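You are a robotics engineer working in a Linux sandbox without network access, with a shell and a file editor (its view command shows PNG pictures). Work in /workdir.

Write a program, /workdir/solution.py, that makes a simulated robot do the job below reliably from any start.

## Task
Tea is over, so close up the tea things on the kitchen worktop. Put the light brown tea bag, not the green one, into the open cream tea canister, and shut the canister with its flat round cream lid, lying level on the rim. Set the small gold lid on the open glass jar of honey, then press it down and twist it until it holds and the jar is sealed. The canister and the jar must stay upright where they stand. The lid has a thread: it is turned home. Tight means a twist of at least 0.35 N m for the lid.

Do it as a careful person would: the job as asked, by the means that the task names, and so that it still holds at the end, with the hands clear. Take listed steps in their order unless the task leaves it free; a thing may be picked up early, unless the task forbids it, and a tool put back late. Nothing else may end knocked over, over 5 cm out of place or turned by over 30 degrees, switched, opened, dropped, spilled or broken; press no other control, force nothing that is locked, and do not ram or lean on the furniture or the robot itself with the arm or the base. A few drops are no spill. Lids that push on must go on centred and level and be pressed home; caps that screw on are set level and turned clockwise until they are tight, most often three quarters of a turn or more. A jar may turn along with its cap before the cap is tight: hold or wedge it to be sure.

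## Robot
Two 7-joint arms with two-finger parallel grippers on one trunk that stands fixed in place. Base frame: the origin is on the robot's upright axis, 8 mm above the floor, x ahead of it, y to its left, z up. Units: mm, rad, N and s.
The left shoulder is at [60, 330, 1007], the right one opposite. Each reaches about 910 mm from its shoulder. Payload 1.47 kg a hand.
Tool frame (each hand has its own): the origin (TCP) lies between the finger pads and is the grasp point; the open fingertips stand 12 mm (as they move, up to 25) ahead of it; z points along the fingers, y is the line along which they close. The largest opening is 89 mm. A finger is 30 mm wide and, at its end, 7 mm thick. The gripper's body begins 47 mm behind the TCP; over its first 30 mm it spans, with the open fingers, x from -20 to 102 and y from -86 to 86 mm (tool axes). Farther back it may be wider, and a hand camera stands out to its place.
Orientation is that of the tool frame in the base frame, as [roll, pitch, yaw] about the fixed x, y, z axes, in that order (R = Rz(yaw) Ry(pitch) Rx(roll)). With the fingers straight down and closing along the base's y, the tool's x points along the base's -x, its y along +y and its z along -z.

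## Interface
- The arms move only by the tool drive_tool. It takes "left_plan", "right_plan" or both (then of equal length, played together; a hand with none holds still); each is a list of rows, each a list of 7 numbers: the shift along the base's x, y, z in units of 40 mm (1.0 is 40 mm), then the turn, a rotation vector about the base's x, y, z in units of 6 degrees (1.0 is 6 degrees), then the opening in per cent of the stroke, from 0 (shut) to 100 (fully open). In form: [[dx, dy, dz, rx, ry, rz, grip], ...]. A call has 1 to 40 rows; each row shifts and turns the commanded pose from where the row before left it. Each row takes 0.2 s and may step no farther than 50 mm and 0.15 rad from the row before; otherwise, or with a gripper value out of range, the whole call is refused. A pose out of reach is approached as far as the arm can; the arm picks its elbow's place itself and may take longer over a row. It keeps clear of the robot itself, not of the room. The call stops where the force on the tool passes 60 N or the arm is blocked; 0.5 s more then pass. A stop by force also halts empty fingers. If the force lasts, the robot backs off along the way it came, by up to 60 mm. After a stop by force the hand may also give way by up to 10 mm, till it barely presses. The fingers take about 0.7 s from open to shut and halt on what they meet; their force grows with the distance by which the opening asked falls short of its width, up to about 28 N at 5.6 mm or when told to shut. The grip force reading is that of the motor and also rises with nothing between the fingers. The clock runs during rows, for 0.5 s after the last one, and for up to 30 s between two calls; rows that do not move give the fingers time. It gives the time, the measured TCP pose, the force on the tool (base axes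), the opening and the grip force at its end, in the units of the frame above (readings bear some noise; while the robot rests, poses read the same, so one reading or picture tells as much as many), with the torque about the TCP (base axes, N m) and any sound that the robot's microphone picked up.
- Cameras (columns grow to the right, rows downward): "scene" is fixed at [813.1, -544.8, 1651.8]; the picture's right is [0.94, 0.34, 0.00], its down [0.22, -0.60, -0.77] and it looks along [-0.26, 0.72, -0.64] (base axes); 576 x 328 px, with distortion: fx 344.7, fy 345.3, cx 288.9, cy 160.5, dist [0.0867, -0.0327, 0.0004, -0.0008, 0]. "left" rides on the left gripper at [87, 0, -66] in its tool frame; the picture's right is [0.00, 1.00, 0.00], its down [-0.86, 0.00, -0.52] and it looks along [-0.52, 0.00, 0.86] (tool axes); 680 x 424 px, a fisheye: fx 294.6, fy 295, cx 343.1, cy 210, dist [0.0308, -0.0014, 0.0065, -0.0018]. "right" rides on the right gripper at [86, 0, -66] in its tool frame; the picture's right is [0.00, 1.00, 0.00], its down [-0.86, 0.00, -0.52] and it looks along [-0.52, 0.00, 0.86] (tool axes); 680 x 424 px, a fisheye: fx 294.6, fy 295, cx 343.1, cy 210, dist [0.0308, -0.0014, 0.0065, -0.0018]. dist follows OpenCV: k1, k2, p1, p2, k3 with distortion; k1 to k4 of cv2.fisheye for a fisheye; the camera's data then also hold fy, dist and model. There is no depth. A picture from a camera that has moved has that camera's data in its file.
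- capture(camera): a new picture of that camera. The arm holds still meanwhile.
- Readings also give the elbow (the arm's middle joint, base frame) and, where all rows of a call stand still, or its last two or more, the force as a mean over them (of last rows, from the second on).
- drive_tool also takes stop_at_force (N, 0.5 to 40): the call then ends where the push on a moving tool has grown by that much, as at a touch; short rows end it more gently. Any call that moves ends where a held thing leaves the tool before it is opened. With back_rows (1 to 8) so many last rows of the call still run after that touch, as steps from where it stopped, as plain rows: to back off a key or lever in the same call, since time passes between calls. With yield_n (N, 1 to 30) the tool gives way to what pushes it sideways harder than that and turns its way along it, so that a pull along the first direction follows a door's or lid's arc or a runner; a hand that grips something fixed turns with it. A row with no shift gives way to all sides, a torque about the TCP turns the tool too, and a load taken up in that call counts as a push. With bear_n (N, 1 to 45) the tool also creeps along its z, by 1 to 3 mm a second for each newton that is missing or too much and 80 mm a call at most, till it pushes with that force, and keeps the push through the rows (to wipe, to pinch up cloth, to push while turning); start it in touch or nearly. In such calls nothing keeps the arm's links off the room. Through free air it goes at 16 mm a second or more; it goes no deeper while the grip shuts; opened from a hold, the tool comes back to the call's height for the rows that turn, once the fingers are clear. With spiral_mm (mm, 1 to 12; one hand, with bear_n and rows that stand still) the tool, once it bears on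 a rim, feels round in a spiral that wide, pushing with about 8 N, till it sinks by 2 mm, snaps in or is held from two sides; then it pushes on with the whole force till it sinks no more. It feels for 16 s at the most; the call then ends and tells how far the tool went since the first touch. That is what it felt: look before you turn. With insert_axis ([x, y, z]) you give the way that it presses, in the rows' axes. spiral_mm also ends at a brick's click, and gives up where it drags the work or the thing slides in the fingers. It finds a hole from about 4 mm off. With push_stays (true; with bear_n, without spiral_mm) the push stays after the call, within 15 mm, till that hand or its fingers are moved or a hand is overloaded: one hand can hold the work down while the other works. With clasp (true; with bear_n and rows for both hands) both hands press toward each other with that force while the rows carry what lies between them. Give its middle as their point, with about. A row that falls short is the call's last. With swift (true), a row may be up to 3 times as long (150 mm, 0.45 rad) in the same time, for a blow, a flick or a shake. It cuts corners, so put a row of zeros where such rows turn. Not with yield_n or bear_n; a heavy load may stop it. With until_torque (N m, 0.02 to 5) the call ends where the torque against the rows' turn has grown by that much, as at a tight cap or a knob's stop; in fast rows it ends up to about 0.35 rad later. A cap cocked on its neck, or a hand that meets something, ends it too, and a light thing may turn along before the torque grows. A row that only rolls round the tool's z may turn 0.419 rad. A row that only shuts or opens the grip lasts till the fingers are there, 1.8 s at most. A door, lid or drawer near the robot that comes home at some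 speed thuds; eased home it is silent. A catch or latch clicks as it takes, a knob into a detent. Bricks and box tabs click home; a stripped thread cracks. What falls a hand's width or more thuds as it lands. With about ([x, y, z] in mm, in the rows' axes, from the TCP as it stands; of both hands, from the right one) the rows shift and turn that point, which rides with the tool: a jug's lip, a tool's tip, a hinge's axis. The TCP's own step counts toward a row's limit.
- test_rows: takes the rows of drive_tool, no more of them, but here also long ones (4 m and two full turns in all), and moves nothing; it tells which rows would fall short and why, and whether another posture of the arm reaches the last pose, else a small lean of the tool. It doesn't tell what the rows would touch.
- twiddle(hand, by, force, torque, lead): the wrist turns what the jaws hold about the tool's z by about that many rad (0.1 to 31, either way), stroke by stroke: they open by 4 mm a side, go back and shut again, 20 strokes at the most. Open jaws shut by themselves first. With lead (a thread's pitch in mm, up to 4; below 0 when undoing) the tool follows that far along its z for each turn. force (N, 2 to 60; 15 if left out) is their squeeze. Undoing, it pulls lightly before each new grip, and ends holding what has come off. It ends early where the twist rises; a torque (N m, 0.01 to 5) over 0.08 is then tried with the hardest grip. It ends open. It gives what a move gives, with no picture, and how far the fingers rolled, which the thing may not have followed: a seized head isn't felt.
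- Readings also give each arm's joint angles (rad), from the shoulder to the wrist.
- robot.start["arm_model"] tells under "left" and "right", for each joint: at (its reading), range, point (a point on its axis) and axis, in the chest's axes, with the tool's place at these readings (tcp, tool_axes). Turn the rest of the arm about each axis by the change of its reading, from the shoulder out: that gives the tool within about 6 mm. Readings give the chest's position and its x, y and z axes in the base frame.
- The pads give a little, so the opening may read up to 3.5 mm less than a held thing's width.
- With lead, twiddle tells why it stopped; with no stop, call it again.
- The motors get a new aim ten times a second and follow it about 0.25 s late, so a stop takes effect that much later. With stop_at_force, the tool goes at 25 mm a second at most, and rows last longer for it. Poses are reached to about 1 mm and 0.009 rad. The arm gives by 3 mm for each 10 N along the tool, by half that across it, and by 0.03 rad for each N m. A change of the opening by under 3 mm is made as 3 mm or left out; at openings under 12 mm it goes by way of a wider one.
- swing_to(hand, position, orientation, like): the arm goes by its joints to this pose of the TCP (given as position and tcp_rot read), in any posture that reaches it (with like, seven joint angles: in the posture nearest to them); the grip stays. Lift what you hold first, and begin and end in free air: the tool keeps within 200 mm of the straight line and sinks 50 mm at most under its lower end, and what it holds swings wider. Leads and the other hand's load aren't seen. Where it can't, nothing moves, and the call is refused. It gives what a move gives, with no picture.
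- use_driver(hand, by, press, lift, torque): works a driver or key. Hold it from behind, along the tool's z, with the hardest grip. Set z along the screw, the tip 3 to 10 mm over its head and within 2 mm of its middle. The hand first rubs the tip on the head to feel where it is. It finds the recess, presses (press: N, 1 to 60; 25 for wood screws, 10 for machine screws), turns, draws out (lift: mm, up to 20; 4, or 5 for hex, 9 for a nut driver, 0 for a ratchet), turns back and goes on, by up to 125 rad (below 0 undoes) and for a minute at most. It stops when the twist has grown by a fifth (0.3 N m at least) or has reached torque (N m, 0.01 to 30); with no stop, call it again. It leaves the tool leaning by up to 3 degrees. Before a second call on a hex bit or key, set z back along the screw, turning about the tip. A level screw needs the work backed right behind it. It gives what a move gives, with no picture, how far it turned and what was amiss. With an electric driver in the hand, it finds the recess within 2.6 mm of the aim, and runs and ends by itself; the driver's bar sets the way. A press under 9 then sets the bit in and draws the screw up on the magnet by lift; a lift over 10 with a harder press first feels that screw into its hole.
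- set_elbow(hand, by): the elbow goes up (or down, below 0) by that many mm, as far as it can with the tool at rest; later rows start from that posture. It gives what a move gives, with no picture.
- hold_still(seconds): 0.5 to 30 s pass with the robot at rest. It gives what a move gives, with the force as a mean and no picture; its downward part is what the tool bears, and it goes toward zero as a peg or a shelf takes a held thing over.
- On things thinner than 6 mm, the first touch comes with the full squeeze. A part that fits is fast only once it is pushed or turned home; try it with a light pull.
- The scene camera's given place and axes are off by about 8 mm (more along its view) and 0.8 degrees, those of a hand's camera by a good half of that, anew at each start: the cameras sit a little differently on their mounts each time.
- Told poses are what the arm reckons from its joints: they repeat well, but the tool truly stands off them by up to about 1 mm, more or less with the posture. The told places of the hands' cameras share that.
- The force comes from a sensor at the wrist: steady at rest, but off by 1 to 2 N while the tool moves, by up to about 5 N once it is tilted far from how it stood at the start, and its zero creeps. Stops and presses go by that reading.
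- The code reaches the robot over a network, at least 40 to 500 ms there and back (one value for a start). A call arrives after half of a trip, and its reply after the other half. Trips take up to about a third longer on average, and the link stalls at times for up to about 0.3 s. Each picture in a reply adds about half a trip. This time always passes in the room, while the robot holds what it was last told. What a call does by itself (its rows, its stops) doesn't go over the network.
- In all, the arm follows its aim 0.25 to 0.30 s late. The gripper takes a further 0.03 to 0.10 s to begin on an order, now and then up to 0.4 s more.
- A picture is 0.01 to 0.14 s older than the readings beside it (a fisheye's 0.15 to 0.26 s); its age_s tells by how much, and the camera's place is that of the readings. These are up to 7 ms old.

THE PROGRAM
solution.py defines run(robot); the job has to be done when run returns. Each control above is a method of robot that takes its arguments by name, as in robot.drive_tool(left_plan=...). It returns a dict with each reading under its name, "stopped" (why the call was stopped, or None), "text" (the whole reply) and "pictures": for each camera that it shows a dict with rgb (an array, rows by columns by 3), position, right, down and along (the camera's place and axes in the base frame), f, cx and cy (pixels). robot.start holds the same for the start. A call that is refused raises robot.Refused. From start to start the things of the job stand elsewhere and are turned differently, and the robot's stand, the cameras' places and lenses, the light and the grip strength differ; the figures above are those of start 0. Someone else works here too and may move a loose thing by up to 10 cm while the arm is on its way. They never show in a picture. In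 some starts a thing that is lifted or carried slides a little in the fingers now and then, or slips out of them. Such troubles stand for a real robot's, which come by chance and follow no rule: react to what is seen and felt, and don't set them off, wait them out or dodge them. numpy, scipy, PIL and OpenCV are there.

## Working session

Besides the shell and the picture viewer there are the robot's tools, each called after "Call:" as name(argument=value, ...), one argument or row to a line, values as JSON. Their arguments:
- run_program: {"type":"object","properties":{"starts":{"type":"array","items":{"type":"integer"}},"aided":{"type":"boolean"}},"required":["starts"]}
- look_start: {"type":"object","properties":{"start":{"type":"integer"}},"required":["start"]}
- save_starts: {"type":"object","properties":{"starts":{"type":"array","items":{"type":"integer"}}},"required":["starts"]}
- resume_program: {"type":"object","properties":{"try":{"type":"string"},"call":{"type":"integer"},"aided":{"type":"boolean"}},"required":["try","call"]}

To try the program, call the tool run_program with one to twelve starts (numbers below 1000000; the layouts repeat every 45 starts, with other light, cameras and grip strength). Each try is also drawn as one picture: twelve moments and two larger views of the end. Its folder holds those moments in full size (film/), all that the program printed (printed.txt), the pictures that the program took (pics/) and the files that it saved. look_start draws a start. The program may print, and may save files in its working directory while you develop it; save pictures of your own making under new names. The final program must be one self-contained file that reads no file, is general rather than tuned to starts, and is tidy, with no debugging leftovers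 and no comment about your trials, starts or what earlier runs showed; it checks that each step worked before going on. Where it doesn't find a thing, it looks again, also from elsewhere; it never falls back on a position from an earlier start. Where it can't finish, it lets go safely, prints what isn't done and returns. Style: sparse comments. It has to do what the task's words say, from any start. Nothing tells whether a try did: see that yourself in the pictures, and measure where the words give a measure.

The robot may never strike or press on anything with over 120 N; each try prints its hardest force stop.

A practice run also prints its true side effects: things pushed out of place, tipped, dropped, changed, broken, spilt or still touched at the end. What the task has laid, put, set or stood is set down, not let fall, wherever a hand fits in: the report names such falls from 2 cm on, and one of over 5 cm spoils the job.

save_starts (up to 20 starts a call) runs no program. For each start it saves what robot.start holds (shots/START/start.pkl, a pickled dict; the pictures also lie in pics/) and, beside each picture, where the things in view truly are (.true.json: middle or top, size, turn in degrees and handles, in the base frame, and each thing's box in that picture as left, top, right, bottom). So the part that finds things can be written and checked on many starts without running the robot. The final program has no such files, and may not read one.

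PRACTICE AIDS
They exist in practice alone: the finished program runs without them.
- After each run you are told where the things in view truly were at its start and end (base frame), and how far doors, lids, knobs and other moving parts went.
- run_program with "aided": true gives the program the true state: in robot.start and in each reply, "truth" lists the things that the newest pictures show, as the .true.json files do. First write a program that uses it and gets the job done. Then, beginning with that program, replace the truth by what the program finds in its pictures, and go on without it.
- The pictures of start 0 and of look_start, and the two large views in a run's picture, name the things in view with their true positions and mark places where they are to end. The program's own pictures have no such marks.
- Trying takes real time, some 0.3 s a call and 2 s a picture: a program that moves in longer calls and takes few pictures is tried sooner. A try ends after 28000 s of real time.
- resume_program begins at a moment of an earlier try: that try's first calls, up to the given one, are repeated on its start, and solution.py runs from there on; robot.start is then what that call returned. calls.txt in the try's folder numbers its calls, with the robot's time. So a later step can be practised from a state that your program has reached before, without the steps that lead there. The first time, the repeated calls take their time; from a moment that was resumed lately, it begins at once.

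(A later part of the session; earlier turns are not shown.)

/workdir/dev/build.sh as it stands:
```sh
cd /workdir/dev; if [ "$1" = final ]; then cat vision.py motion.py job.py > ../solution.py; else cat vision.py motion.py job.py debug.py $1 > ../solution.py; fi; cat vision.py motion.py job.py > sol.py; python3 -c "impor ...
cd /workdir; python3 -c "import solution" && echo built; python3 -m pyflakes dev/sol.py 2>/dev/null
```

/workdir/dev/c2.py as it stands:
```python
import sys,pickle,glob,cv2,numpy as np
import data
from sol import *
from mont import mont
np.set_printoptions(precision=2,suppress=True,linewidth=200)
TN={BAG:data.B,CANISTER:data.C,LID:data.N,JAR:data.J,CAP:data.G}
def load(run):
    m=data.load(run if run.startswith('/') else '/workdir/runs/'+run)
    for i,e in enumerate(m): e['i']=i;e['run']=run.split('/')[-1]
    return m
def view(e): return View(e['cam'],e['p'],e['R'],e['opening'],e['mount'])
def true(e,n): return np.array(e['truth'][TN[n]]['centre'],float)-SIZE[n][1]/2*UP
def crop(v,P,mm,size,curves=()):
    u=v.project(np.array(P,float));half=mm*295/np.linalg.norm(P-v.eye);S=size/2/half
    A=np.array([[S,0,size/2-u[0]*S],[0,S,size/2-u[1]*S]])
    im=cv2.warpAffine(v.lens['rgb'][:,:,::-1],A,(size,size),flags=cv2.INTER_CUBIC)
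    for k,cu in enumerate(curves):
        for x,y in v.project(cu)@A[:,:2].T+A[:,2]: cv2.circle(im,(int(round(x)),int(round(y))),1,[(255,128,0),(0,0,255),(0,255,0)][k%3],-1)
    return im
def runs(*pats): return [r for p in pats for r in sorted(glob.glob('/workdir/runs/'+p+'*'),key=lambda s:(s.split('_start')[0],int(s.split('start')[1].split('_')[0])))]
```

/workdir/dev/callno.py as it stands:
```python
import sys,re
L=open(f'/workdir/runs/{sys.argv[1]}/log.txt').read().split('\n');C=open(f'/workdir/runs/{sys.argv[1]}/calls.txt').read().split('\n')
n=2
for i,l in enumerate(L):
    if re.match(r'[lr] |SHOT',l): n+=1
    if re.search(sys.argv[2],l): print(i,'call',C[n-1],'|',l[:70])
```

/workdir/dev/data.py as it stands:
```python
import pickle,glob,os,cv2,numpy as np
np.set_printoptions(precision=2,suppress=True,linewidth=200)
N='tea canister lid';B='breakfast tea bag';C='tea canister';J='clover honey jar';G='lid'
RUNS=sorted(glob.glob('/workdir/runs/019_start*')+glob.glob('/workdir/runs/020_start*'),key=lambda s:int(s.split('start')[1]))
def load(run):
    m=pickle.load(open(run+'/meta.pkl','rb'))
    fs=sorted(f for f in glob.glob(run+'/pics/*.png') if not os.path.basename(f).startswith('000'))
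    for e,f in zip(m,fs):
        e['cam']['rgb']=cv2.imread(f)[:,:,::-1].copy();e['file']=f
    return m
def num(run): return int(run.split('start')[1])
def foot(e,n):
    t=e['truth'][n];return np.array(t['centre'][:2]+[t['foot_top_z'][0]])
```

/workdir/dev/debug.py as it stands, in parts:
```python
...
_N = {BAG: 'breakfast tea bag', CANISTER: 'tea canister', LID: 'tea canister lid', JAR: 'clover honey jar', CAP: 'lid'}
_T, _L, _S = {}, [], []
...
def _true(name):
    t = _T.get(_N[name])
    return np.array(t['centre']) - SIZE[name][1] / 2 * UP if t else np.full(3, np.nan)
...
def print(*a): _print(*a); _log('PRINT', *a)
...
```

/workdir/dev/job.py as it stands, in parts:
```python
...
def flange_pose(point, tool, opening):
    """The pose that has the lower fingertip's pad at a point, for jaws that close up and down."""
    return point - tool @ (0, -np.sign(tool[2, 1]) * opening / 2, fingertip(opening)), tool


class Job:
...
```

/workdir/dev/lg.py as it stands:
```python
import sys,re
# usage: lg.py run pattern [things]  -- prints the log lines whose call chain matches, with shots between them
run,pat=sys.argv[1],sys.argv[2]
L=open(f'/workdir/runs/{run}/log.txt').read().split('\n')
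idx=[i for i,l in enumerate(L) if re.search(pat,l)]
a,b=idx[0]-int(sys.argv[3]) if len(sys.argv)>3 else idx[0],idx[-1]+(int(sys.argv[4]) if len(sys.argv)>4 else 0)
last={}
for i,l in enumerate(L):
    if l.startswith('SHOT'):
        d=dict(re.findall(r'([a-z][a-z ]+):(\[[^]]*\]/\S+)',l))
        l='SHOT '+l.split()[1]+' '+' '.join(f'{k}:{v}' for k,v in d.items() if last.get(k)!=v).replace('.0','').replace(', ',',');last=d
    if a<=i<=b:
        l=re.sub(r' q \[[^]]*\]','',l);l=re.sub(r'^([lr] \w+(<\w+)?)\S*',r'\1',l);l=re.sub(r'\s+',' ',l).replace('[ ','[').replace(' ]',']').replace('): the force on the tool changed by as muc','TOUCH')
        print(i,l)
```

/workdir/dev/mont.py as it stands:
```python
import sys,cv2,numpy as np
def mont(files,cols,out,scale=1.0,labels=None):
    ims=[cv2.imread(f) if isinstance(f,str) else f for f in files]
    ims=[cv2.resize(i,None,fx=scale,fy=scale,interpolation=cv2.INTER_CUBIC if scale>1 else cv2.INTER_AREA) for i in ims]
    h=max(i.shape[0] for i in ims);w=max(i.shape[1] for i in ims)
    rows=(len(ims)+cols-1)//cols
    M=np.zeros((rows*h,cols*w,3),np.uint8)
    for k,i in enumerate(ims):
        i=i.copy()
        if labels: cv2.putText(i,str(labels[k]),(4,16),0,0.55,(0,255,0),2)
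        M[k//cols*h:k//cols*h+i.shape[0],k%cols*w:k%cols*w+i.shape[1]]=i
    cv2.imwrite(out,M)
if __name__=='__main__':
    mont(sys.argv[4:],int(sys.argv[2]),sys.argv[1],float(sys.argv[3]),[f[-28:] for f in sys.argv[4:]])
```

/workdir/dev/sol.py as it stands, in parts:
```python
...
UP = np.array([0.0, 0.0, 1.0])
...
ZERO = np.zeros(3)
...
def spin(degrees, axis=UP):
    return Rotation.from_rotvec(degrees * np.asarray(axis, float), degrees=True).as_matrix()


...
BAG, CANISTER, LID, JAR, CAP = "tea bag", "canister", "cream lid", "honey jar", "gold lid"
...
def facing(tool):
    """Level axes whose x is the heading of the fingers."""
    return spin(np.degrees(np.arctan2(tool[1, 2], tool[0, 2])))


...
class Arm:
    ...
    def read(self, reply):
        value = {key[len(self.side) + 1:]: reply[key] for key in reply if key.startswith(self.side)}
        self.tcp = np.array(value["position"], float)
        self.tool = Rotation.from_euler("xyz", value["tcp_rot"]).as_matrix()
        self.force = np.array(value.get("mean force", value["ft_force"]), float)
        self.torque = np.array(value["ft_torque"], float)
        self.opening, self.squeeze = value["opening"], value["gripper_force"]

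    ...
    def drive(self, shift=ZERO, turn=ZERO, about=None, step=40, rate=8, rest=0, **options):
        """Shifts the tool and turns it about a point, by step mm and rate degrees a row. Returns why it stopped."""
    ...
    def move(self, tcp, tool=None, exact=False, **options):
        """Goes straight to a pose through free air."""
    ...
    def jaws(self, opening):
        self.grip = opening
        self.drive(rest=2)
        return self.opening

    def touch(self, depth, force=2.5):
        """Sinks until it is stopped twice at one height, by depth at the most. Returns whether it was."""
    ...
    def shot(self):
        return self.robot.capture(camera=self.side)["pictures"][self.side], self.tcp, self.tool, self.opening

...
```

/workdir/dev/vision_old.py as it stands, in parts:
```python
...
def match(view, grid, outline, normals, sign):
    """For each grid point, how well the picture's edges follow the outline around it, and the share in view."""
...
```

Call:
run_program(
  starts=[98,124,134,118,121,96,92,109],
  aided=true,
)

```text
start 98: the program ran to its end; ended at 712 s after 381 calls; force stops 0; side effects: tea canister was pushed out of place; picture: runs/040_start98/film.png
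truly, at the start (base frame, mm): breakfast tea bag middle [685.0, 237.0, 910.0], turned 5.0 degrees; tea canister middle [813.0, 268.0, 974.0], turned 5.0 degrees; tea canister lid middle [702.0, 389.0, 920.0], turned 5.0 degrees; clover honey jar middle [772.0, -65.0, 963.0], turned -85.0 degrees
truly, at the end (base frame, mm): tea canister middle [824.0, 394.0, 974.0], turned 12.0 degrees; tea canister lid middle [824.0, 394.0, 1047.0], turned 4.0 degrees; clover honey jar middle [767.0, -64.0, 963.0], turned -88.0 degrees
truly, parts that move: kettle lid turns from 0 (shut) to 82 (open) degrees: -0 at the start, -0 to -0 on the way, -0 at the end; cutlery unit right drawer slides from 0 (shut) to 417 (open) mm: 0 at the start, 0 to 0 on the way, 0 at the end
Trouble: the cream lid slipped out of the fingers
Trouble: cannot find the canister
Trouble: the gold lid does not go over the jar's neck
Done. The gold lid took a twist of 0.77 N m.

start 124: the program ran to its end; ended at 554 s after 344 calls; force stops 0; side effects: none; picture: runs/040_start124/film.png
truly, at the start (base frame, mm): breakfast tea bag middle [621.0, 138.0, 927.0], turned -35.0 degrees; tea canister middle [802.0, 174.0, 991.0], turned 6.0 degrees; tea canister lid middle [689.0, 292.0, 937.0], turned 6.0 degrees; clover honey jar middle [795.0, -145.0, 980.0], turned -30.0 degrees
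truly, at the end (base frame, mm): tea canister middle [808.0, 175.0, 991.0], turned 5.0 degrees; tea canister lid middle [809.0, 175.0, 1064.0], turned -4.0 degrees; clover honey jar middle [790.0, -147.0, 980.0], turned -30.0 degrees
truly, parts that move: kettle lid turns from 0 (shut) to 82 (open) degrees: -0 at the start, -0 to -0 on the way, -0 at the end; cutlery unit right drawer slides from 0 (shut) to 417 (open) mm: 0 at the start, 0 to 0 on the way, 0 at the end; kettle switch turns from 0 (shut) to 14 (open) degrees: -0 at the start, -0 to -0 on the way, -0 at the end
Trouble: the jaws missed the cream lid
Trouble: the jaws missed the cream lid
Done. The gold lid took a twist of 0.65 N m.

start 134: the program ran to its end; ended at 581 s after 308 calls; force stops 0; side effects: none; picture: runs/040_start134/film.png
truly, at the start (base frame, mm): breakfast tea bag middle [732.0, 242.0, 918.0], turned -1.0 degrees; tea canister middle [863.0, 260.0, 982.0], turned -1.0 degrees; tea canister lid middle [765.0, 391.0, 927.0], turned -1.0 degrees; clover honey jar middle [767.0, -24.0, 971.0], turned -66.0 degrees
truly, at the end (base frame, mm): tea canister middle [877.0, 257.0, 982.0], turned -2.0 degrees; tea canister lid middle [877.0, 257.0, 1054.0], turned -12.0 degrees; clover honey jar middle [763.0, -22.0, 971.0], turned -77.0 degrees
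truly, parts that move: kettle lid turns from 0 (shut) to 82 (open) degrees: -0 at the start, -0 to -0 on the way, -0 at the end; cutlery unit right drawer slides from 0 (shut) to 417 (open) mm: 0 at the start, 0 to 0 on the way, 0 at the end; cutlery unit left drawer slides from 0 (shut) to 417 (open) mm: 0 at the start, 0 to 0 on the way, 0 at the end
Done. The gold lid took a twist of 0.69 N m.

start 118: the program ran to its end; ended at 529 s after 325 calls; force stops 0; side effects: none; picture: runs/040_start118/film.png
truly, at the start (base frame, mm): breakfast tea bag middle [578.0, 126.0, 916.0], turned 171.0 degrees; tea canister middle [766.0, 121.0, 980.0], turned 0.0 degrees; tea canister lid middle [665.0, 251.0, 926.0], turned 0.0 degrees; clover honey jar middle [598.0, -280.0, 969.0], turned -90.0 degrees
truly, at the end (base frame, mm): tea canister middle [772.0, 124.0, 980.0], turned 2.0 degrees; tea canister lid middle [772.0, 124.0, 1053.0], turned 44.0 degrees; clover honey jar middle [597.0, -278.0, 969.0], turned -87.0 degrees; lid middle [597.0, -278.0, 1022.0], turned 18.0 degrees
truly, parts that move: kettle lid turns from 0 (shut) to 82 (open) degrees: -0 at the start, -0 to -0 on the way, -0 at the end; cutlery unit right drawer slides from 0 (shut) to 417 (open) mm: 0 at the start, 0 to 0 on the way, 0 at the end; kettle switch turns from 0 (shut) to 14 (open) degrees: -0 at the start, -0 to -0 on the way, -0 at the end
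Trouble: the cream lid slipped out of the fingers
Done. The gold lid took a twist of 0.58 N m.

start 121: the program ran to its end; ended at 568 s after 357 calls; force stops 0; side effects: none; picture: runs/040_start121/film.png
truly, at the start (base frame, mm): breakfast tea bag middle [722.0, 198.0, 917.0], turned 6.0 degrees; tea canister middle [849.0, 231.0, 981.0], turned 6.0 degrees; tea canister lid middle [737.0, 351.0, 927.0], turned 6.0 degrees; clover honey jar middle [897.0, -97.0, 970.0], turned -105.0 degrees
truly, at the end (base frame, mm): tea canister middle [855.0, 231.0, 981.0], turned 5.0 degrees; tea canister lid middle [856.0, 231.0, 1054.0], turned -3.0 degrees; clover honey jar middle [894.0, -100.0, 970.0], turned -108.0 degrees
truly, parts that move: kettle lid turns from 0 (shut) to 82 (open) degrees: -0 at the start, -0 to -0 on the way, -0 at the end; cutlery unit right drawer slides from 0 (shut) to 417 (open) mm: 0 at the start, 0 to 0 on the way, 0 at the end
Done. The gold lid took a twist of 0.59 N m.

start 96: the program ran to its end; ended at 433 s after 252 calls; force stops 0; side effects: none; picture: runs/040_start96/film.png
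truly, at the start (base frame, mm): breakfast tea bag middle [644.0, 131.0, 928.0], turned 4.0 degrees; tea canister middle [772.0, 160.0, 992.0], turned 4.0 degrees; tea canister lid middle [663.0, 283.0, 937.0], turned 4.0 degrees; clover honey jar middle [660.0, -177.0, 981.0], turned -32.0 degrees
truly, at the end (base frame, mm): tea canister middle [774.0, 134.0, 992.0], turned 2.0 degrees; tea canister lid middle [774.0, 134.0, 1064.0], turned -6.0 degrees; clover honey jar middle [657.0, -180.0, 981.0], turned -30.0 degrees; lid middle [657.0, -180.0, 1036.0], turned 17.0 degrees
truly, parts that move: kettle lid turns from 0 (shut) to 82 (open) degrees: -0 at the start, -0 to -0 on the way, -0 at the end; cutlery unit right drawer slides from 0 (shut) to 417 (open) mm: 0 at the start, 0 to 0 on the way, 0 at the end
Trouble: the right arm does not reach
Trouble: the right arm does not reach
Trouble: the right arm does not reach
Trouble: the right arm does not reach
Not done: screw the gold lid tight

start 92: the program ran to its end; ended at 485 s after 284 calls; force stops 0; side effects: none; picture: runs/040_start92/film.png
truly, at the start (base frame, mm): breakfast tea bag middle [670.0, 242.0, 921.0], turned 3.0 degrees; tea canister middle [799.0, 268.0, 985.0], turned 3.0 degrees; tea canister lid middle [692.0, 393.0, 931.0], turned 3.0 degrees; clover honey jar middle [697.0, 23.0, 974.0], turned -70.0 degrees
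truly, at the end (base frame, mm): tea canister middle [804.0, 267.0, 985.0], turned 3.0 degrees; tea canister lid middle [804.0, 267.0, 1058.0], turned -8.0 degrees; clover honey jar middle [696.0, 23.0, 974.0], turned -70.0 degrees
truly, parts that move: kettle lid turns from 0 (shut) to 82 (open) degrees: -0 at the start, -0 to -0 on the way, -0 at the end; cutlery unit right drawer slides from 0 (shut) to 417 (open) mm: 0 at the start, 0 to 0 on the way, 0 at the end; cutlery unit left drawer slides from 0 (shut) to 417 (open) mm: 0 at the start, 0 to 0 on the way, 0 at the end
Done. The gold lid took a twist of 0.55 N m.

start 109: the program ran to its end; ended at 496 s after 293 calls; force stops 0; side effects: none; picture: runs/040_start109/film.png
truly, at the start (base frame, mm): breakfast tea bag middle [603.0, 173.0, 914.0], turned 4.0 degrees; tea canister middle [731.0, 201.0, 978.0], turned 4.0 degrees; tea canister lid middle [623.0, 325.0, 923.0], turned 4.0 degrees; clover honey jar middle [586.0, -181.0, 967.0], turned -117.0 degrees
truly, at the end (base frame, mm): tea canister middle [740.0, 201.0, 978.0], turned 4.0 degrees; tea canister lid middle [740.0, 201.0, 1050.0], turned -6.0 degrees; clover honey jar middle [587.0, -179.0, 967.0], turned -114.0 degrees; lid middle [587.0, -179.0, 1019.0], turned 44.0 degrees
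truly, parts that move: kettle lid turns from 0 (shut) to 82 (open) degrees: -0 at the start, -0 to -0 on the way, -0 at the end; cutlery unit right drawer slides from 0 (shut) to 417 (open) mm: 0 at the start, 0 to 0 on the way, 0 at the end
Done. The gold lid took a twist of 0.69 N m.
```

```bash
cd /workdir/dev; cat > s.sh <<'E'
python3 /workdir/dev/summ.py $1 | sed -E 's/plan [^|]*\| //g; s/Done. The gold lid took a twist of//; s/Trouble: //g; s/hue \S+ \| //; s/ \| /|/g'
E
cat > l.sh <<'E'
# l.sh run from to
python3 /workdir/dev/lg.py $1 . 2>/dev/null | awk -v a=$2 -v b=$3 '$1>=a && $1<=b' | sed -E 's/ Tz \S+//; s/: the force on.*/T/; s/<(lay|set)_on\w+//; /SHOT [0-9]+ ?$/d' | if [ "$4" = p ]; then sed -E 's/ d \[[^]]*\]//'; else sed -E 's/ p \[[^]]*\]//'; fi | cut -c1-160
E
sh s.sh 040; sh l.sh 040_start98 94 125
```

```text
92: lid T rel(1,0,78)t4 can(2,-1)|[-0.1 -0.2 -0.1]|cap T rel(0,0,56)t0 y91 jar(-2,0)1|s269:55|cap T rel(0,0,53)t0 y182 jar(0,0)0|[0.2 0. 0.1]|[321] 0.55 N m.|END lid(0,0,73)t0 can(5,-1)
96: [71]S!lid|lid T rel(1,-1,76)t5 can(1,-24)|[0.6 0.4 0.4]|cap T rel(0,0,55)t0 y47 jar(-3,-3)2|[216]the right arm does not reach|cap T rel(0,0,55)t0 y47 jar(-3,-3)2|[237]the right arm does not reach|cap T rel(0,0,55)t0 y47 jar(-3,-3)2|[258]the right arm does not reach|cap T rel(0,0,55)t0 y47 jar(-3,-3)2|[279]the right arm does not reach|cap T rel(0,0,55)t0 y47 jar(-3,-3)2|[290]Not done: screw the gold lid tight|END lid(0,0,72)t0 can(2,-26)
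98: [83]the cream lid slipped out of the fingers|[89]N!lid|lid F rel(-106,117,-54)t0 can(0,0)|[127]H cream li s0.96 t25.9/26 e(2,-2,1)|[128]S!canister|[133]N!canister|[149]cannot find the canister|[163]N!lid|lid T rel(0,0,74)t2 can(8,126)|[ 0.2 0.1 -0. ]|[226]H gold lid s1.0 t0.1/3 e(1,-1,-0)|[232]H gold lid s1.0 t0.0/5 e(1,-2,-1)|[243]the gold lid does not go over the jar's neck|[258]N!lid|cap F rel(-2,-114,-49)t0 y93 jar(-2,1)0|[278]S!lid|[292]S!lid|cap T rel(0,0,56)t0 y107 jar(-4,1)-2|s271:77|cap T rel(0,0,53)t0 y197 jar(-5,1)-3|[-0.3 -0.4 -0.8]|[448] 0.77 N m.|END lid(0,0,73)t0 can(11,126)
109: [31]S!bag|[96]H cream li s0.94 t15.0/15 e(0,-2,0)|lid T rel(-1,0,77)t3 can(5,0)|[0.3 0.3 0.5]|cap T rel(0,0,55)t0 y68 jar(0,-1)-1|s260:69|cap T rel(0,0,52)t0 y158 jar(0,1)3|[1.1 1. 1.2]|[332] 0.69 N m.|END lid(0,0,72)t0 can(9,0)
118: [72]S!lid|[95]the cream lid slipped out of the fingers|[101]N!lid|lid F rel(-169,78,-54)t0 can(3,-1)|[124]H cream li s0.77 t17.6/18 e(2,-3,-1)|[128]S!canister|lid T rel(1,0,78)t4 can(4,4)|[-0.5 -0.2 -0.3]|[216]H gold lid s0.91 t0.1/3 e(0,-2,-0)|cap T rel(0,0,56)t0 y15 jar(-2,1)2|s262:58|cap T rel(0,0,53)t0 y105 jar(-1,2)3|[-1. -0.8 -1. ]|[373] 0.58 N m.|END lid(0,0,73)t0 can(6,3)
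121: lid T rel(2,0,77)t4 can(2,0)|[0.8 0.6 0.8]|cap T rel(0,0,56)t0 y116 jar(-2,-1)0|s270:59|cap T rel(0,0,53)t0 y206 jar(-2,-3)-3|[-0.8 -0.9 -1. ]|[398] 0.59 N m.|END lid(1,0,73)t0 can(6,0)
124: [31]S!bag|[91]the jaws missed the cream lid|[98]N!lid|lid F rel(-81,116,-54)t0 can(1,0)|[120]the jaws missed the cream lid|[127]N!lid|lid F rel(-49,114,-54)t0 can(0,0)|lid T rel(1,0,78)t3 can(3,1)|[-0. 0.1 0.1]|cap T rel(0,0,56)t0 y49 jar(-2,-2)1|s272:65|cap T rel(0,0,53)t0 y140 jar(-4,-1)0|[-0.1 -0.1 -0.1]|[397] 0.65 N m.|END lid(1,0,73)t0 can(6,1)
134: [36]S!bag|[113]S!canister|lid T rel(2,-1,76)t4 can(10,-2)|[0.7 0.5 0.4]|[188]S!lid|[202]S!lid|[212]H gold lid s0.8 t-0.0/0 e(1,-1,-3)|cap T rel(0,0,55)t0 y89 jar(-4,1)-10|s220:-12|s267:69|cap T rel(0,0,52)t0 y180 jar(-4,2)-11|[-0.4 -0.3 -0.3]|[356] 0.69 N m.|END lid(0,0,72)t0 can(14,-3)
94 l move<travel d [-5.9 69.4 1.] F [0.1 -0.2 0.1] op 88.9 G 0.2 
96 NOTE cream lid True [709.7 384.8 908.3] err [2.7 -0.2 1.3]
97 l move<travel d [-21.6 -6.2 0.] F [0.4 -0.3 0.] op 27.7 G 0.0 
98 l move<travel d [-0.5 0.9 -137.8] F [0.4 -0.5 -0.1] op 27.7 G 0.1 
100 STILL cream lid True ['0.92', '0.83', '0.94'] err [2.7 0. 0.5]
101 l reach_for<pinch_lid d [1.6 -0.1 -37.5] F [0.3 -0.2 -0.1] op 27.7 G 0.1 
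102 l move<reach_for d [-1. 0.3 -1.8] F [0.4 -0.4 0.] op 27.7 G 0.0 
104 STILL cream lid True ['0.92', '0.83', '0.81'] err [2.8 -0.1 0.6]
105 l touch<pinch_lid d [0.1 -0.1 -5.3] F [0.2 -0.2 0.4] op 27.7 G 0.0 TOUCH
106 l touch<pinch_lid d [-0.1 0. 0.] F [0.5 -0.4 0.6] op 27.7 G 0.0 T
107 l pinch_lid d [19.6 2.1 0.1] F [0. -0.3 0.2] op 27.7 G 0.0 
108 l jaws<pinch_lid d [0. 0. 0.2] F [0.2 -0.3 0.3] op 22.2 G 23.4 
109 l move<pinch_lid d [9.6 1.8 30.1] F [0.2 -0.5 -0.6] op 20.7 G 23.8 
110 l move<pinch_lid d [0. -0.4 152.] F [0.4 -0.3 -0.6] op 20.7 G 24.5 
111 SHOT 26 tea bag:[813,268,914]/-7/0 canister:[814,268,974]/5/0 cream lid:[725,388,1098]/7/8
112 HELD cream lid [-0.1 4.7 67.4] from [-0.7 -0.2 68.1] share 0.96 tilt 7.7 8 err [1.6 -0.6 0.9]
113 l move<travel d [87.4 -110.9 2.2] F [0.2 -0.3 -0.2] op 20.7 G 23.9 
114 SHOT 27 cream lid:[812,268,1099]/-3/9
115 HELD cream lid [-0.1 5.2 67.6] from [-0.1 4.7 67.4] share 0.88 tilt 8.7 9 err [2. -1.2 1.3]
116 STILL canister True ['0.91', '0.84', '0.45'] err [0.7 -0.6 0.6]
117 l move<ease_on d [-0.8 1.1 -23.] F [0.2 -0.2 -0.4] op 20.7 G 23.2 
118 l move<ease_on d [-0.3 0. -11.] F [0.1 -0.3 -0.2] op 20.7 G 24.1 
119 l touch<ease_on d [0.2 0. -7.9] F [0.2 -0.4 -0.3] op 20.3 G 23.8 
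120 l ease_on d [5.9 -0.5 0.4] F [0.1 -0.4 -0.3] op 20.3 G 23.9 
121 l ease_on d [-3.3 0.1 -10.1] F [0.3 -0.3 1.6] op 20.3 G 24.3 
122 l touch d [-0.2 -0.2 -0.1] F [0.5 -0.5 1.2] op 20.3 G 24.1 T
123 l touch d [-0.2 0. 0.] F [0.5 -0.5 1.2] op 20.3 G 24.2 T
124 l move<travel d [-0.3 -0.2 48.7] F [0.3 -0.3 -2.4] op 18.3 G 23.9 
125 l move<travel d [-0.9 1.1 2.4] F [0.3 -0.5 -2.3] op 18.3 G 24.0 
```

```bash
cd /workdir/dev; cat > t_pinch.py <<'E'
import re,glob,sys,numpy as np
for r in sorted(sum([glob.glob(f'/workdir/runs/{p}*/log.txt') for p in sys.argv[1:]],[])):
    out=[]
    for l in open(r):
        if l.startswith('STILL cream'): out=['e'+re.sub(r'\s+',',',l.split('err')[1].strip(' []\n'))]
        m=re.match(r'\w (\S+) p .* d \[([^]]*)\] F \[([^]]*)\].* op (\S+)( G \S+)?',l)
        if m and re.match('(touch<|jaws<|move<|)pinch_lid',m[1]):
            d=np.array(m[2].split(),float);F=np.array(m[3].split(),float);k=m[1][0]
            out.append({'t':'t%.1f'%d[2],'p':'in%.0f F%.1f'%(np.hypot(*d[:2]),F[2]),'j':'j%s dz%.1f F%.1f%s'%(m[4],d[2],F[2],m[5] or ''),'m':'%.0f:%s'%(d[2],m[4])}[k])
        if out and (l.startswith('HELD cream') or l.startswith('PRINT')):
            print(r[14:].split('/')[0].replace('_start',':'),*out,l.split('tilt')[1].split()[1] if 'tilt' in l else 'FAIL');out=[]
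E
python3 t_pinch.py 038 040
```

```text
038:114 e0.8,0.5,-0.4 t-3.9 t-0.1 in20 F0.0 j22.0 dz0.5 F0.8 G 28.0 29:19.4 148:19.4 13
038:116 e1.3,0.4,-0. t-4.3 t0.0 in20 F-1.1 j22.4 dz-0.1 F-1.0 G 21.2 30:22.4 50:0.0 100:0.0 FAIL
038:116 e1.2,0.5,-0.1 t-5.1 t0.0 in20 F-1.1 j22.4 dz-0.1 F-1.1 G 22.3 30:20.7 148:20.7 8
038:121 e0.2,0.4,-1.2 t-4.0 t0.0 in21 F0.7 j22.7 dz-0.1 F0.8 G 23.2 30:22.7 148:22.7 1
038:124 e0.7,-0.5,-0.6 t-4.3 t-0.1 in21 F-0.3 j21.6 dz2.2 F1.6 G 27.7 28:18.4 148:18.4 25
038:130 e1.7,0.4,-0.3 t-4.1 t0.0 in20 F0.1 j22.1 dz0.9 F1.4 G 27.6 29:19.6 151:19.6 14
038:132 e0.6,-0.5,0.4 t-5.0 t-0.1 in20 F0.7 j22.0 dz0.5 F1.1 G 27.5 29:20.4 149:20.4 10
038:134 e1.2,0.6,0.4 t-4.7 t0.0 in19 F0.5 j22.7 dz-0.2 F0.2 G 28.2 30:22.4 150:22.4 1
038:217 e0.7,0.1,1.2 t-4.3 t0.0 in20 F-0.1 j22.3 dz0.5 F0.4 G 23.0 30:18.9 146:18.9 22
038:98 e3.1,-0.8,0.3 t-3.6 t0.0 in20 F0.1 j21.8 dz0.2 F0.2 G 24.3 30:20.7 151:20.7 7
040:109 e1.2,-1.7,0.2 t-4.8 t0.0 in20 F0.4 j22.1 dz0.8 F1.3 G 28.4 29:19.5 150:19.5 15
040:118 e0.9,-0.3,-0.9 t-9.1 3:28.4 in21 F-0.2 j22.9 dz0.6 F1.1 G 20.6 29:19.6 72:0.0 78:0.0 FAIL
040:118 e0.5,-0.9,-0.5 t-9.0 3:27.9 in20 F-0.4 j23.1 dz0.8 F1.0 G 21.0 29:19.1 150:19.1 18
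040:121 e0.3,0.6,-1.2 t-6.1 t0.0 in21 F0.8 j22.4 dz-0.2 F0.7 G 22.9 31:22.4 146:22.4 1
040:124 e1.5,0.2,-0.9 t-3.2 t0.0 in21 F0.0 j0.0 dz-0.2 F0.1 G 23.1 j27.5 dz0.3 F0.3 G 0.1 in21 F0.0 FAIL
040:124 e0.9,-0.1,-1.1 t-3.5 t0.0 in21 F0.0 j0.0 dz-0.3 F0.1 G 22.5 j27.5 dz0.3 F0.3 G 0.1 in21 F0.5 FAIL
040:124 e1.6,0.3,-0.8 t-4.6 t0.0 in21 F-0.1 j21.6 dz2.6 F1.5 G 27.6 28:18.4 148:18.0 29
040:134 e0.7,0.8,0.3 t-4.4 t0.0 in20 F0.7 j22.7 dz-0.2 F0.2 G 27.8 31:19.7 149:19.7 15
040:92 e1.7,0.3,-0.8 t-4.3 t0.0 in19 F0.0 j22.8 dz-0.4 F-0.4 G 27.6 30:22.8 148:22.8 1
040:96 e-0.,-0.2,-1. t-8.8 3:28.3 in20 F2.6 j23.6 dz1.4 F4.0 G 28.3 29:19.2 149:19.2 19
040:98 e3.,-0.3,0.2 t-5.0 t0.0 in20 F-0.1 j22.2 dz0.3 F0.2 G 24.1 30:20.7 104:0.0 48:0.0 FAIL
040:98 e2.8,-0.1,0.6 t-5.3 t0.0 in20 F0.2 j22.2 dz0.2 F0.3 G 23.4 30:20.7 152:20.7 8
```

```bash
cd /workdir/dev; sh l.sh 040_start124 78 97 p | grep -v "views_of\|travel"; sh l.sh 040_start124 110 150 p | grep "touch\|pinch_lid p\|SHOT"; sh l.sh 038_start124 85 91 p;  python3 callno.py 040_start124 'touch<pinch_lid' | head -2
```

```text
80 STILL cream lid True ['0.83', '0.82', '0.87'] err [1.5 0.2 -1.4]
81 l reach_for<pinch_lid p [620. 297.1 961.7] F [1.4 -1.1 -0.3] op 27.5 G 0.1 
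82 l move<reach_for p [619.1 296.3 959.7] F [1.3 -1.1 -0.2] op 27.5 G 0.1 
84 STILL cream lid True ['0.90', '0.82', '0.83'] err [1.5 0.2 -0.9]
85 l touch<pinch_lid p [619.4 296.2 956.5] F [1.4 -1.1 0.4] op 27.5 G 0.1 T
86 l touch<pinch_lid p [619.3 296.2 956.5] F [1.5 -0.8 0.6] op 27.2 G 0.1 T
87 l pinch_lid p [640. 295.2 956.5] F [1. -1.2 0.] op 27.5 G 0.1 
88 l jaws<pinch_lid p [640. 295.5 956.3] F [1.2 -1.1 0.1] op 0.0 G 23.1 
89 l jaws<pinch_lid p [640.1 295.5 956.6] F [1.3 -1.1 0.3] op 27.5 G 0.1 
90 l pinch_lid p [619.3 296.3 956.7] F [1.2 -1.1 0.] op 28.1 G 0.1 
91 PRINT Trouble: the jaws missed the cream lid
95 SHOT 22 cream lid:[722,290,937]/6/0
110 l reach_for<pinch_lid p [652.5 294.2 962.7] F [1.2 -1.1 0.] op 27.5 G 0.1 
114 l touch<pinch_lid p [651.6 294.5 956.5] F [1.5 -1.1 0.7] op 27.5 G 0.0 T
115 l touch<pinch_lid p [651.4 294.5 956.5] F [1.4 -1. 0.8] op 27.5 G 0.0 T
116 l pinch_lid p [672.2 293.3 956.6] F [1.1 -1.2 0.] op 27.5 G 0.0 
117 l jaws<pinch_lid p [672.3 293.6 956.3] F [1.2 -1. 0.1] op 0.0 G 22.5 
118 l jaws<pinch_lid p [672.4 293.6 956.6] F [1.4 -1.1 0.3] op 27.5 G 0.1 
119 l pinch_lid p [651.5 294.5 956.7] F [1.3 -1.2 0.5] op 27.5 G 0.1 
124 SHOT 28 canister:[802,174,991]/6/0 cream lid:[753,288,937]/6/0
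139 l reach_for<pinch_lid p [684.5 292.3 963.2] F [1.2 -1.1 0.] op 27.5 G 0.0 
144 l touch<pinch_lid p [683.1 292.4 956.5] F [1.5 -1.1 0.5] op 27.2 G 0.1 TOUCH
145 l touch<pinch_lid p [682.9 292.4 956.5] F [1.2 -1.1 0.7] op 27.2 G 0.0 T
146 l pinch_lid p [703.6 290.8 956.6] F [1.2 -1. -0.1] op 27.5 G 0.2 
147 l jaws<pinch_lid p [704.1 291. 959.2] F [1.3 -1.1 1.5] op 21.6 G 27.6 
148 l move<pinch_lid p [713.8 291.1 986.8] F [1.3 -1.2 -0.5] op 18.4 G 28.4 
149 l move<pinch_lid p [713.5 291.7 1135.2] F [1.3 -0.9 -0.6] op 18.0 G 27.4 
150 SHOT 34 tea bag:[803,173,931]/-7/0 canister:[804,173,991]/6/0 cream lid:[768,288,1097]/6/29
85 l move<reach_for p [619.5 295.8 960.9] F [1.3 -1.1 -0.1] op 27.5 G 0.1 
87 STILL cream lid True ['0.92', '0.76', '0.88'] err [0.7 -0.5 -0.6]
88 l touch<pinch_lid p [619.7 295.7 956.6] F [1.4 -1.1 0.4] op 27.2 G 0.1 TOUCH
89 l touch<pinch_lid p [619.6 295.7 956.5] F [1.7 -1.1 0.5] op 27.2 G 0.2 T
90 l pinch_lid p [640.2 294.2 956.4] F [1.3 -1. -0.3] op 27.5 G 0.0 
91 l jaws<pinch_lid p [640.8 294.8 958.6] F [1.3 -1.1 1.6] op 21.6 G 27.7 
85 call 67 87.5 s capture | l touch<pinch_lid<lay_on_cream_lid<guarded<accompl p [619.4 296.2 956.
86 call 68 90.0 s drive_tool | l touch<pinch_lid<lay_on_cream_lid<guarded<accompl p [619.3 296.2 956.
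```

```bash
cd /workdir/dev; cat > x1.py <<'E'

def _run(robot):
    job = Job(robot); arm = job.arms[0]; arm.mount = np.zeros(6); tool = arm.tool; way = facing(tool)[:, 0]
    for mode in 'BCBCBA':
        arm.jaws(28); arm.shot(); foot = _true(LID)
        tcp = flange_pose(foot - 59 * way + 5.8 * UP, tool, 28)[0]
        arm.move(tcp + 4 * UP, tool, exact=True); arm.touch(8.5, 2); arm.drive(17 * way, step=3, stop_at_force=12); z = arm.tcp[2]
        if mode == 'A': arm.jaws(0)
        else:
            for arm.grip in (24.5, 21, 17.5, 14): arm.drive((mode == 'B') * way, rest=2)
        arm.shot(); dep = lambda: (_true(LID) - arm.tcp + flange_pose(ZERO, tool, arm.opening)[0]) @ way
        out = [mode, arm.opening, arm.squeeze, 'dz %.1f r %.1f t%d' % (arm.tcp[2] - z, dep(), _T[_N[LID]]['tilt'])]
        if arm.opening > 16:
            p = arm.tcp; arm.move(p + 30 * UP + 9 * way, step=2); arm.shot(); out += ['|', arm.opening, arm.squeeze, _T[_N[LID]]['tilt']]
            arm.jaws(0); arm.move(arm.tcp + 25 * UP); arm.shot(); out += ['|', arm.opening, _T[_N[LID]]['tilt'], '%.1f' % dep()]
            arm.move(arm.tcp - 20 * way); arm.move(p - 11 * way, step=2)
        print(*out); arm.jaws(28); arm.drive(-20 * way, step=5)
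E
sh build.sh x1.py
```

```text
built
```

Call:
resume_program(
  try="040_start124",
  call=67,
  aided=true,
)

```text
start 124: the program ran to its end; ended at 193 s after 84 calls; force stops 0; side effects: none; picture: runs/041_start124/film.png
truly, at the start (base frame, mm): breakfast tea bag middle [621.0, 138.0, 927.0], turned -35.0 degrees; tea canister middle [802.0, 174.0, 991.0], turned 6.0 degrees; tea canister lid middle [689.0, 292.0, 937.0], turned 6.0 degrees; clover honey jar middle [795.0, -145.0, 980.0], turned -30.0 degrees
truly, at the end (base frame, mm): tea canister middle [790.0, 184.0, 991.0], turned 9.0 degrees; tea canister lid middle [766.0, 284.0, 937.0], turned -4.0 degrees; clover honey jar middle [795.0, -145.0, 980.0], turned -30.0 degrees
truly, parts that move: kettle lid turns from 0 (shut) to 82 (open) degrees: -0 at the start, -0 to -0 on the way, -0 at the end; cutlery unit right drawer slides from 0 (shut) to 417 (open) mm: 0 at the start, 0 to 0 on the way, 0 at the end; kettle switch turns from 0 (shut) to 14 (open) degrees: -0 at the start, -0 to -0 on the way, -0 at the end
B 14.0 0.8 dz 1.5 r 49.0 t0
C 14.0 0.8 dz 1.4 r 50.6 t0
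B 14.4 1.5 dz 1.4 r 50.7 t0
C 14.4 0.7 dz 1.0 r 50.3 t0
B 14.4 0.3 dz 0.0 r 55.2 t11
A 0.0 21.1 dz 0.3 r 61.1 t0
```

```bash
cd /workdir/dev; sed -n '205,217p' ../runs/040_start96/log.txt | sed -E 's/^([lr] \w+<\w+<\w+)\S*/\1/; s/ +/ /g; s/ d \[.* q / q /' | cut -c1-150; sh l.sh 040_start96 60 122 | grep "SHOT\|STILL\|NOTE" | cut -c1-150;  sh l.sh 040_start98 218 243 | grep -v "<travel"
```

```text
CALL gold_lid_is_on True
CALL plan_hold (array([-9.8, 1.8, 66. ]), array([ 5. , 29.1, -25.9]), 'right')
r move<travel<withdraw p [ 509.2 -328.5 1216.8] q [-0.1 -0.7 0.1 2.3 0.1 0.6 -0.1] 
l move<travel<tighten_gold_lid p [ 582.3 -165.8 1143.6] q [-1.3 -0.8 1.7 1.7 -0.2 0.1 1.1] 
l move<travel<tighten_gold_lid p [ 582.7 -166.9 989.5] q [-1.3 -1.1 1.8 1.9 -0.1 -0.1 1.3] 
r move<travel<sight_jar p [ 652.2 -184.1 1174.7] q [ 0.2 0.7 0.2 0.4 -0.1 1.9 -0.2] 
r move<travel<sight_jar p [ 651.9 -185.2 1174.6] q [ 0.2 0.7 0.2 0.4 -0.1 1.9 -0.2] 
r move<travel<sight_jar p [ 651.3 -184.9 1173.7] q [ 0.2 0.7 0.2 0.4 -0.1 1.9 -0.2] 
r move<travel<sight_jar p [ 651.7 -183.8 1172.6] q [ 0.2 0.7 0.2 0.4 -0.1 1.9 -0.2] 
r move<travel<tighten_gold_lid p [ 509.1 -330.8 1216.6] q [-0.2 -0.7 0.1 2.3 0.2 0.6 -0.1] 
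l jaws<tighten_gold_lid<guarded p [ 582.4 -166.9 989.9] q [-1.3 -1.1 1.8 1.9 -0.1 -0.1 1.3] 
l move<tighten_gold_lid<guarded p [ 582.7 -166.9 989.9] q [-1.3 -1.1 1.8 1.9 -0.1 -0.1 1.3] 
PRINT Trouble: the right arm does not reach
60 NOTE canister True [772.6 160.3 923.1] err [0.6 0.3 -1.4]
67 NOTE cream lid True [663.9 282.5 923.1] err [0.9 -0.5 -0.9]
70 SHOT 17 cream lid:[605,292,937]/4/0
71 STILL cream lid False ['0.92', '0.91', '0.22'] err [58.9 -9.5 -0.9]
77 NOTE cream lid True [605.2 292. 923.8] err [0.2 -0. -0.2]
81 STILL cream lid True ['0.88', '0.98', '0.67'] err [0.1 -0.3 -0.6]
85 STILL cream lid True ['0.88', '0.98', '0.94'] err [-0. -0.2 -1.]
92 SHOT 22 tea bag:[773,160,932]/-14/0 canister:[773,160,992]/4/0 cream lid:[618,292,1104]/5/19
95 SHOT 23 cream lid:[770,162,1117]/-5/9
97 STILL canister True ['0.93', '0.93', '0.75'] err [-0.4 0.3 -1.5]
115 SHOT 24 tea bag:[773,135,932]/-16/0 canister:[773,136,992]/2/0 cream lid:[774,135,1068]/-6/5
118 NOTE cream lid True [773.7 135. 1053.6] err [-0.3 -0. -1.4]
218 r touch<pick d [0. 0.1 0.] F [1. 1.1 2.2] op 69.8 G 0.2 TOUCH
219 r pick d [-0.3 0. 3.3] F [0.7 1.1 0.7] op 69.4 G 0.1 
220 r jaws<pick d [0.5 -0.2 0.] F [0.8 1. 1.] op 57.3 G 23.5 
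221 r move<pick d [-0.2 0.2 29.7] F [1. 1.1 0.7] op 57.3 G 24.1 
225 SHOT 47 gold lid:[708,-88,1057]/19/3
226 HELD gold lid [-17.2 0.1 17.7] from [-17.5 -0. 23.7] share 1.00 tilt 0.1 3 err [1.2 -1.1 -0.4]
227 STILL honey jar True ['0.74', '0.71', '0.65'] err [1.7 -0. -0.5]
231 SHOT 48 gold lid:[711,-86,1053]/19/5
232 HELD gold lid [-17.6 0.1 17.3] from [-17.2 0.1 17.7] share 1.00 tilt 0.0 5 err [1.4 -1.6 -1.1]
233 STILL honey jar True ['0.75', '0.70', '0.59'] err [1.7 -0. -0.5]
234 r move<ease_on d [66.9 24. -3.9] F [0.7 1. 0.7] op 57.3 G 22.8 
235 r move<ease_on d [1.3 1. -11.2] F [0.4 1.3 0.5] op 57.3 G 23.2 
236 r touch<ease_on d [-0.1 0.1 -12.] F [0.2 0.9 1.7] op 57.3 G 22.8 d)T
237 r touch<ease_on d [-0.2 -0.1 0.] F [0.4 1. 1.3] op 57.3 G 23.3 TOUCH
238 r ease_on d [-4.6 -2.6 -0.3] F [0.5 0.9 0.7] op 57.3 G 22.8 
239 r ease_on d [-0.7 0.3 0.6] F [1. 1.2 2.] op 57.3 G 22.5 TOUCH
240 r touch d [-0.1 0.2 0.2] F [0.5 0.7 1.9] op 57.3 G 22.9 TOUCH
241 r touch d [0. -0.2 0.] F [0.2 0.7 1.8] op 57.3 G 22.4 d)T
242 r set_on_gold_lid<guarded d [0.2 0. 0.] F [0.3 1. 8.6] op 57.3 G 23.3 
243 PRINT Trouble: the gold lid does not go over the jar's neck
```

```bash
cd /workdir/dev; sh l.sh 040_start96 96 114; python3 - <<'E'
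s=open('x1.py').read()
s=s.replace("'BCBCBA'","'DEDF'").replace("""        if mode == 'A': arm.jaws(0)
""","""        arm.drive(-(8 if mode == 'F' else 5) * UP, step=2)
        if mode in 'DF': arm.jaws(0)
""").replace("arm.move(arm.tcp - 20 * way); arm.move(p - 11 * way, step=2)","arm.move(arm.tcp - 30 * way); arm.move(p - 21 * way + 12 * UP, step=2)")
open('x1.py','w').write(s)
E
sh build.sh x1.py
```

```text
96 HELD cream lid [-0.7 -4.1 68.] from [-0.1 -4.4 68.5] share 0.85 tilt 9.1 9 err [1.3 -0.6 -1.8]
97 STILL canister True ['0.93', '0.93', '0.75'] err [-0.4 0.3 -1.5]
98 l move<ease_on d [0.3 -0.1 -21.9] F [0. 2. 2.7] op 19.2 G 27.5 
99 l move<ease_on d [-0.5 -0.5 -12.4] F [0.1 2. 2.5] op 19.2 G 27.6 
100 l move<ease_on d [-0.2 0.3 1.2] F [0.1 2.1 1.8] op 19.2 G 27.6 
101 l touch<ease_on d [0.9 0.4 -7.5] F [0.4 2.1 2.2] op 19.2 G 27.8 
102 l ease_on d [5.1 -0.8 1.2] F [-0.3 2.2 2.] op 19.2 G 27.9 
103 l ease_on d [-3.4 -25.1 -13.1] F [-0.7 1.4 11.2] op 19.9 G 28.1 T
104 l touch d [0.1 -0.1 0.5] F [0. 1.8 1.8] op 19.6 G 27.4 T
105 l touch d [1.2 1.4 0.] F [-0.3 2.7 1.7] op 19.6 G 27.7 T
106 l move<roll_off_rim d [2.3 -1. 3.2] F [-0.7 1.8 2.7] op 23.6 G 0.1 
107 l move<roll_off_rim d [2.5 0.2 1.7] F [-0.6 1.8 3.9] op 27.6 G 0.1 
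108 l move<roll_off_rim d [3.3 -1.6 1.9] F [-0.3 1.1 3.8] op 31.2 G 0.1 
109 l move<roll_off_rim d [3.9 -1.5 2.3] F [-0.9 1.2 1.4] op 35.5 G 0.0 
110 l move<roll_off_rim d [3.2 -0.6 0.9] F [-0.6 1. 1.7] op 39.5 G 0.1 
111 l move<roll_off_rim d [3.5 -0.1 -0.1] F [-0.4 1. 1.4] op 43.5 G 0.1 
112 l roll_off_rim d [-23.8 7.1 -0.7] F [-0.6 1.1 1.9] op 43.5 G 0.1 
113 l move<travel d [-0.1 0.2 40.7] F [-0.7 1. 1.4] op 88.7 G 0.1 
114 l move<travel d [2.8 -52.2 0.3] F [-0.5 1. 1.9] op 88.7 G 0.1 
built
```

Call:
resume_program(
  try="040_start124",
  call=67,
  aided=true,
)

```text
start 124: the program ran to its end; ended at 161 s after 57 calls; force stops 0; side effects: none; picture: runs/042_start124/film.png
truly, at the start (base frame, mm): breakfast tea bag middle [621.0, 138.0, 927.0], turned -35.0 degrees; tea canister middle [802.0, 174.0, 991.0], turned 6.0 degrees; tea canister lid middle [689.0, 292.0, 937.0], turned 6.0 degrees; clover honey jar middle [795.0, -145.0, 980.0], turned -30.0 degrees
truly, at the end (base frame, mm): tea canister middle [762.0, 199.0, 991.0], turned 12.0 degrees; tea canister lid middle [714.0, 301.0, 937.0], turned 8.0 degrees; clover honey jar middle [795.0, -145.0, 980.0], turned -30.0 degrees
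truly, parts that move: cutlery unit right drawer slides from 0 (shut) to 417 (open) mm: 0 at the start, 0 to 0 on the way, 0 at the end; kettle lid turns from 0 (shut) to 82 (open) degrees: -0 at the start, -0 to -0 on the way, -0 at the end; kettle switch turns from 0 (shut) to 14 (open) degrees: -0 at the start, -0 to -0 on the way, -0 at the end
D 0.0 22.1 dz -5.1 r 64.3 t0
E 14.4 1.7 dz 0.8 r 49.5 t1
D 0.0 21.0 dz -4.9 r 69.5 t0
F 0.0 22.5 dz -8.5 r 54.5 t0
```

```bash
cd /workdir/dev; cat > x1.py <<'E'

def _run(robot):
    job = Job(robot); arm = job.arms[0]; arm.mount = np.zeros(6); tool = arm.tool; way = facing(tool)[:, 0]
    arm.jaws(28); arm.shot(); foot = _true(LID)
    tcp = flange_pose(foot - 59 * way + 5.8 * UP, tool, 28)[0]
    tip = lambda: arm.tcp - flange_pose(ZERO, arm.tool, arm.opening)[0]
    def say(k): arm.shot(); print(k, arm.opening, arm.squeeze, 'r %.1f h %.1f lid %.1f z%.0f t%d F%.1f' % ((_true(LID) - tip()) @ way, tip()[2] - foot[2], (_true(LID) - foot) @ way, (_true(LID) - foot)[2], _T[_N[LID]]['tilt'], arm.force[2]))
    arm.move(tcp + 4 * UP, tool, exact=True); arm.touch(8.5, 2); arm.drive(8 * way, step=3); say('in')
    for k in range(4): arm.drive(3 * way, step=1); say('in')
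    for arm.grip in (24.8, 21.6, 18.4): arm.drive(rest=2); say('j')
E
sh build.sh x1.py
```

```text
built
```

Call:
resume_program(
  try="040_start124",
  call=67,
  aided=true,
)

```text
start 124: the program ran to its end; ended at 114 s after 25 calls; force stops 0; side effects: none; picture: runs/043_start124/film.png
truly, at the start (base frame, mm): breakfast tea bag middle [621.0, 138.0, 927.0], turned -35.0 degrees; tea canister middle [802.0, 174.0, 991.0], turned 6.0 degrees; tea canister lid middle [689.0, 292.0, 937.0], turned 6.0 degrees; clover honey jar middle [795.0, -145.0, 980.0], turned -30.0 degrees
truly, at the end (base frame, mm): tea canister middle [803.0, 174.0, 991.0], turned 6.0 degrees; tea canister lid middle [700.0, 289.0, 937.0], turned 5.0 degrees; clover honey jar middle [795.0, -145.0, 980.0], turned -30.0 degrees
truly, parts that move: cutlery unit right drawer slides from 0 (shut) to 417 (open) mm: 0 at the start, 0 to 0 on the way, 0 at the end; kettle lid turns from 0 (shut) to 82 (open) degrees: -0 at the start, -0 to -0 on the way, -0 at the end
in 27.5 0.1 r 50.7 h 6.9 lid 0.0 z0 t0 F0.2
in 27.5 0.1 r 47.7 h 7.2 lid 0.0 z0 t0 F-0.3
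in 27.5 0.1 r 44.3 h 7.2 lid 0.0 z0 t0 F-0.1
in 27.5 0.0 r 43.9 h 7.1 lid 2.1 z0 t0 F-0.3
in 27.5 0.0 r 43.9 h 7.0 lid 5.0 z0 t0 F-0.3
j 24.5 0.1 r 48.9 h 8.1 lid 11.1 z0 t0 F-0.3
j 21.6 0.0 r 47.3 h 9.5 lid 11.1 z0 t0 F-0.2
j 18.4 0.0 r 47.7 h 10.7 lid 12.1 z0 t0 F0.0
```

```bash
cd /workdir/dev; cat > t.py <<'E'
from c2 import *
m=load('043_start124');ims=[]
mt=load('040_start124')[20]['mount']
for e in m[1],m[5],m[7]:
    e['mount']=mt;tip=e['p']+e['R']@(8,0,22)
    ims.append(np.rot90(crop(view(e),tip,36,400)))
im=np.hstack(ims);cv2.imwrite('o.png',(255*(im/255)**.6).astype('uint8'))
E
python3 t.py
```

```text
(no output)
```

View /workdir/dev/o.png

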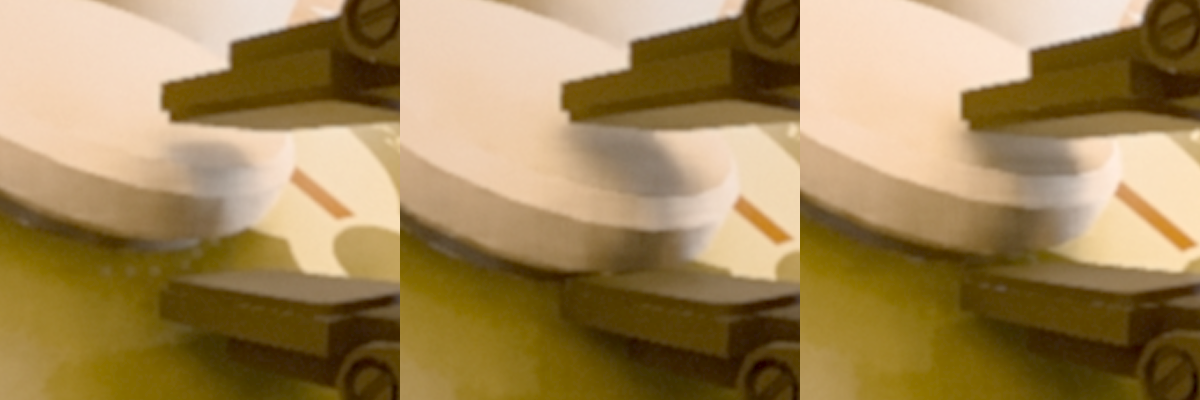

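```bash
cd /workdir/dev; cat > x1.py <<'E'

def _run(robot):
    job = Job(robot); arm = job.arms[0]; arm.mount = np.zeros(6); tool0 = arm.tool; way, across, _ = facing(tool0).T
    tip = lambda: arm.tcp - flange_pose(ZERO, arm.tool, arm.opening)[0]
    def say(k): arm.shot(); out.append('%s o%.1f r%.1f h%.1f t%d |' % (k, arm.opening, (_true(LID) - tip()) @ way, tip()[2] - foot[2], _T[_N[LID]]['tilt']))
    for pitch, op in ((0, 24.5), (0, 24.5), (2, 25.5), (2, 25.5), (0, 23.5)):
        tool = spin(pitch, across) @ tool0; out = [pitch, op]
        arm.jaws(29); arm.shot(); foot = _true(LID)
        tcp = flange_pose(foot - 59 * way + 5.8 * UP, tool, 29)[0]
        arm.move(tcp + 4 * UP, tool, exact=True); arm.touch(8.5, 2); arm.drive(11 * way, step=3); say('in')
        low = tip(); arm.jaws(op); arm.drive((low - tip()) * UP); arm.drive(7 * way, step=1); say('push'); p = arm.tcp
        arm.jaws(0); say('j')
        if arm.opening > 10:
            arm.move(p + 30 * UP + 9 * way, step=2); arm.move(arm.tcp + 25 * UP); say('up')
            arm.move(arm.tcp - 25 * way); arm.move(p - 16 * way + 6 * UP, step=2)
        print(*out); arm.jaws(29); arm.drive(-20 * way + 2 * UP, step=5)
E
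sh build.sh x1.py
```

```text
built
```

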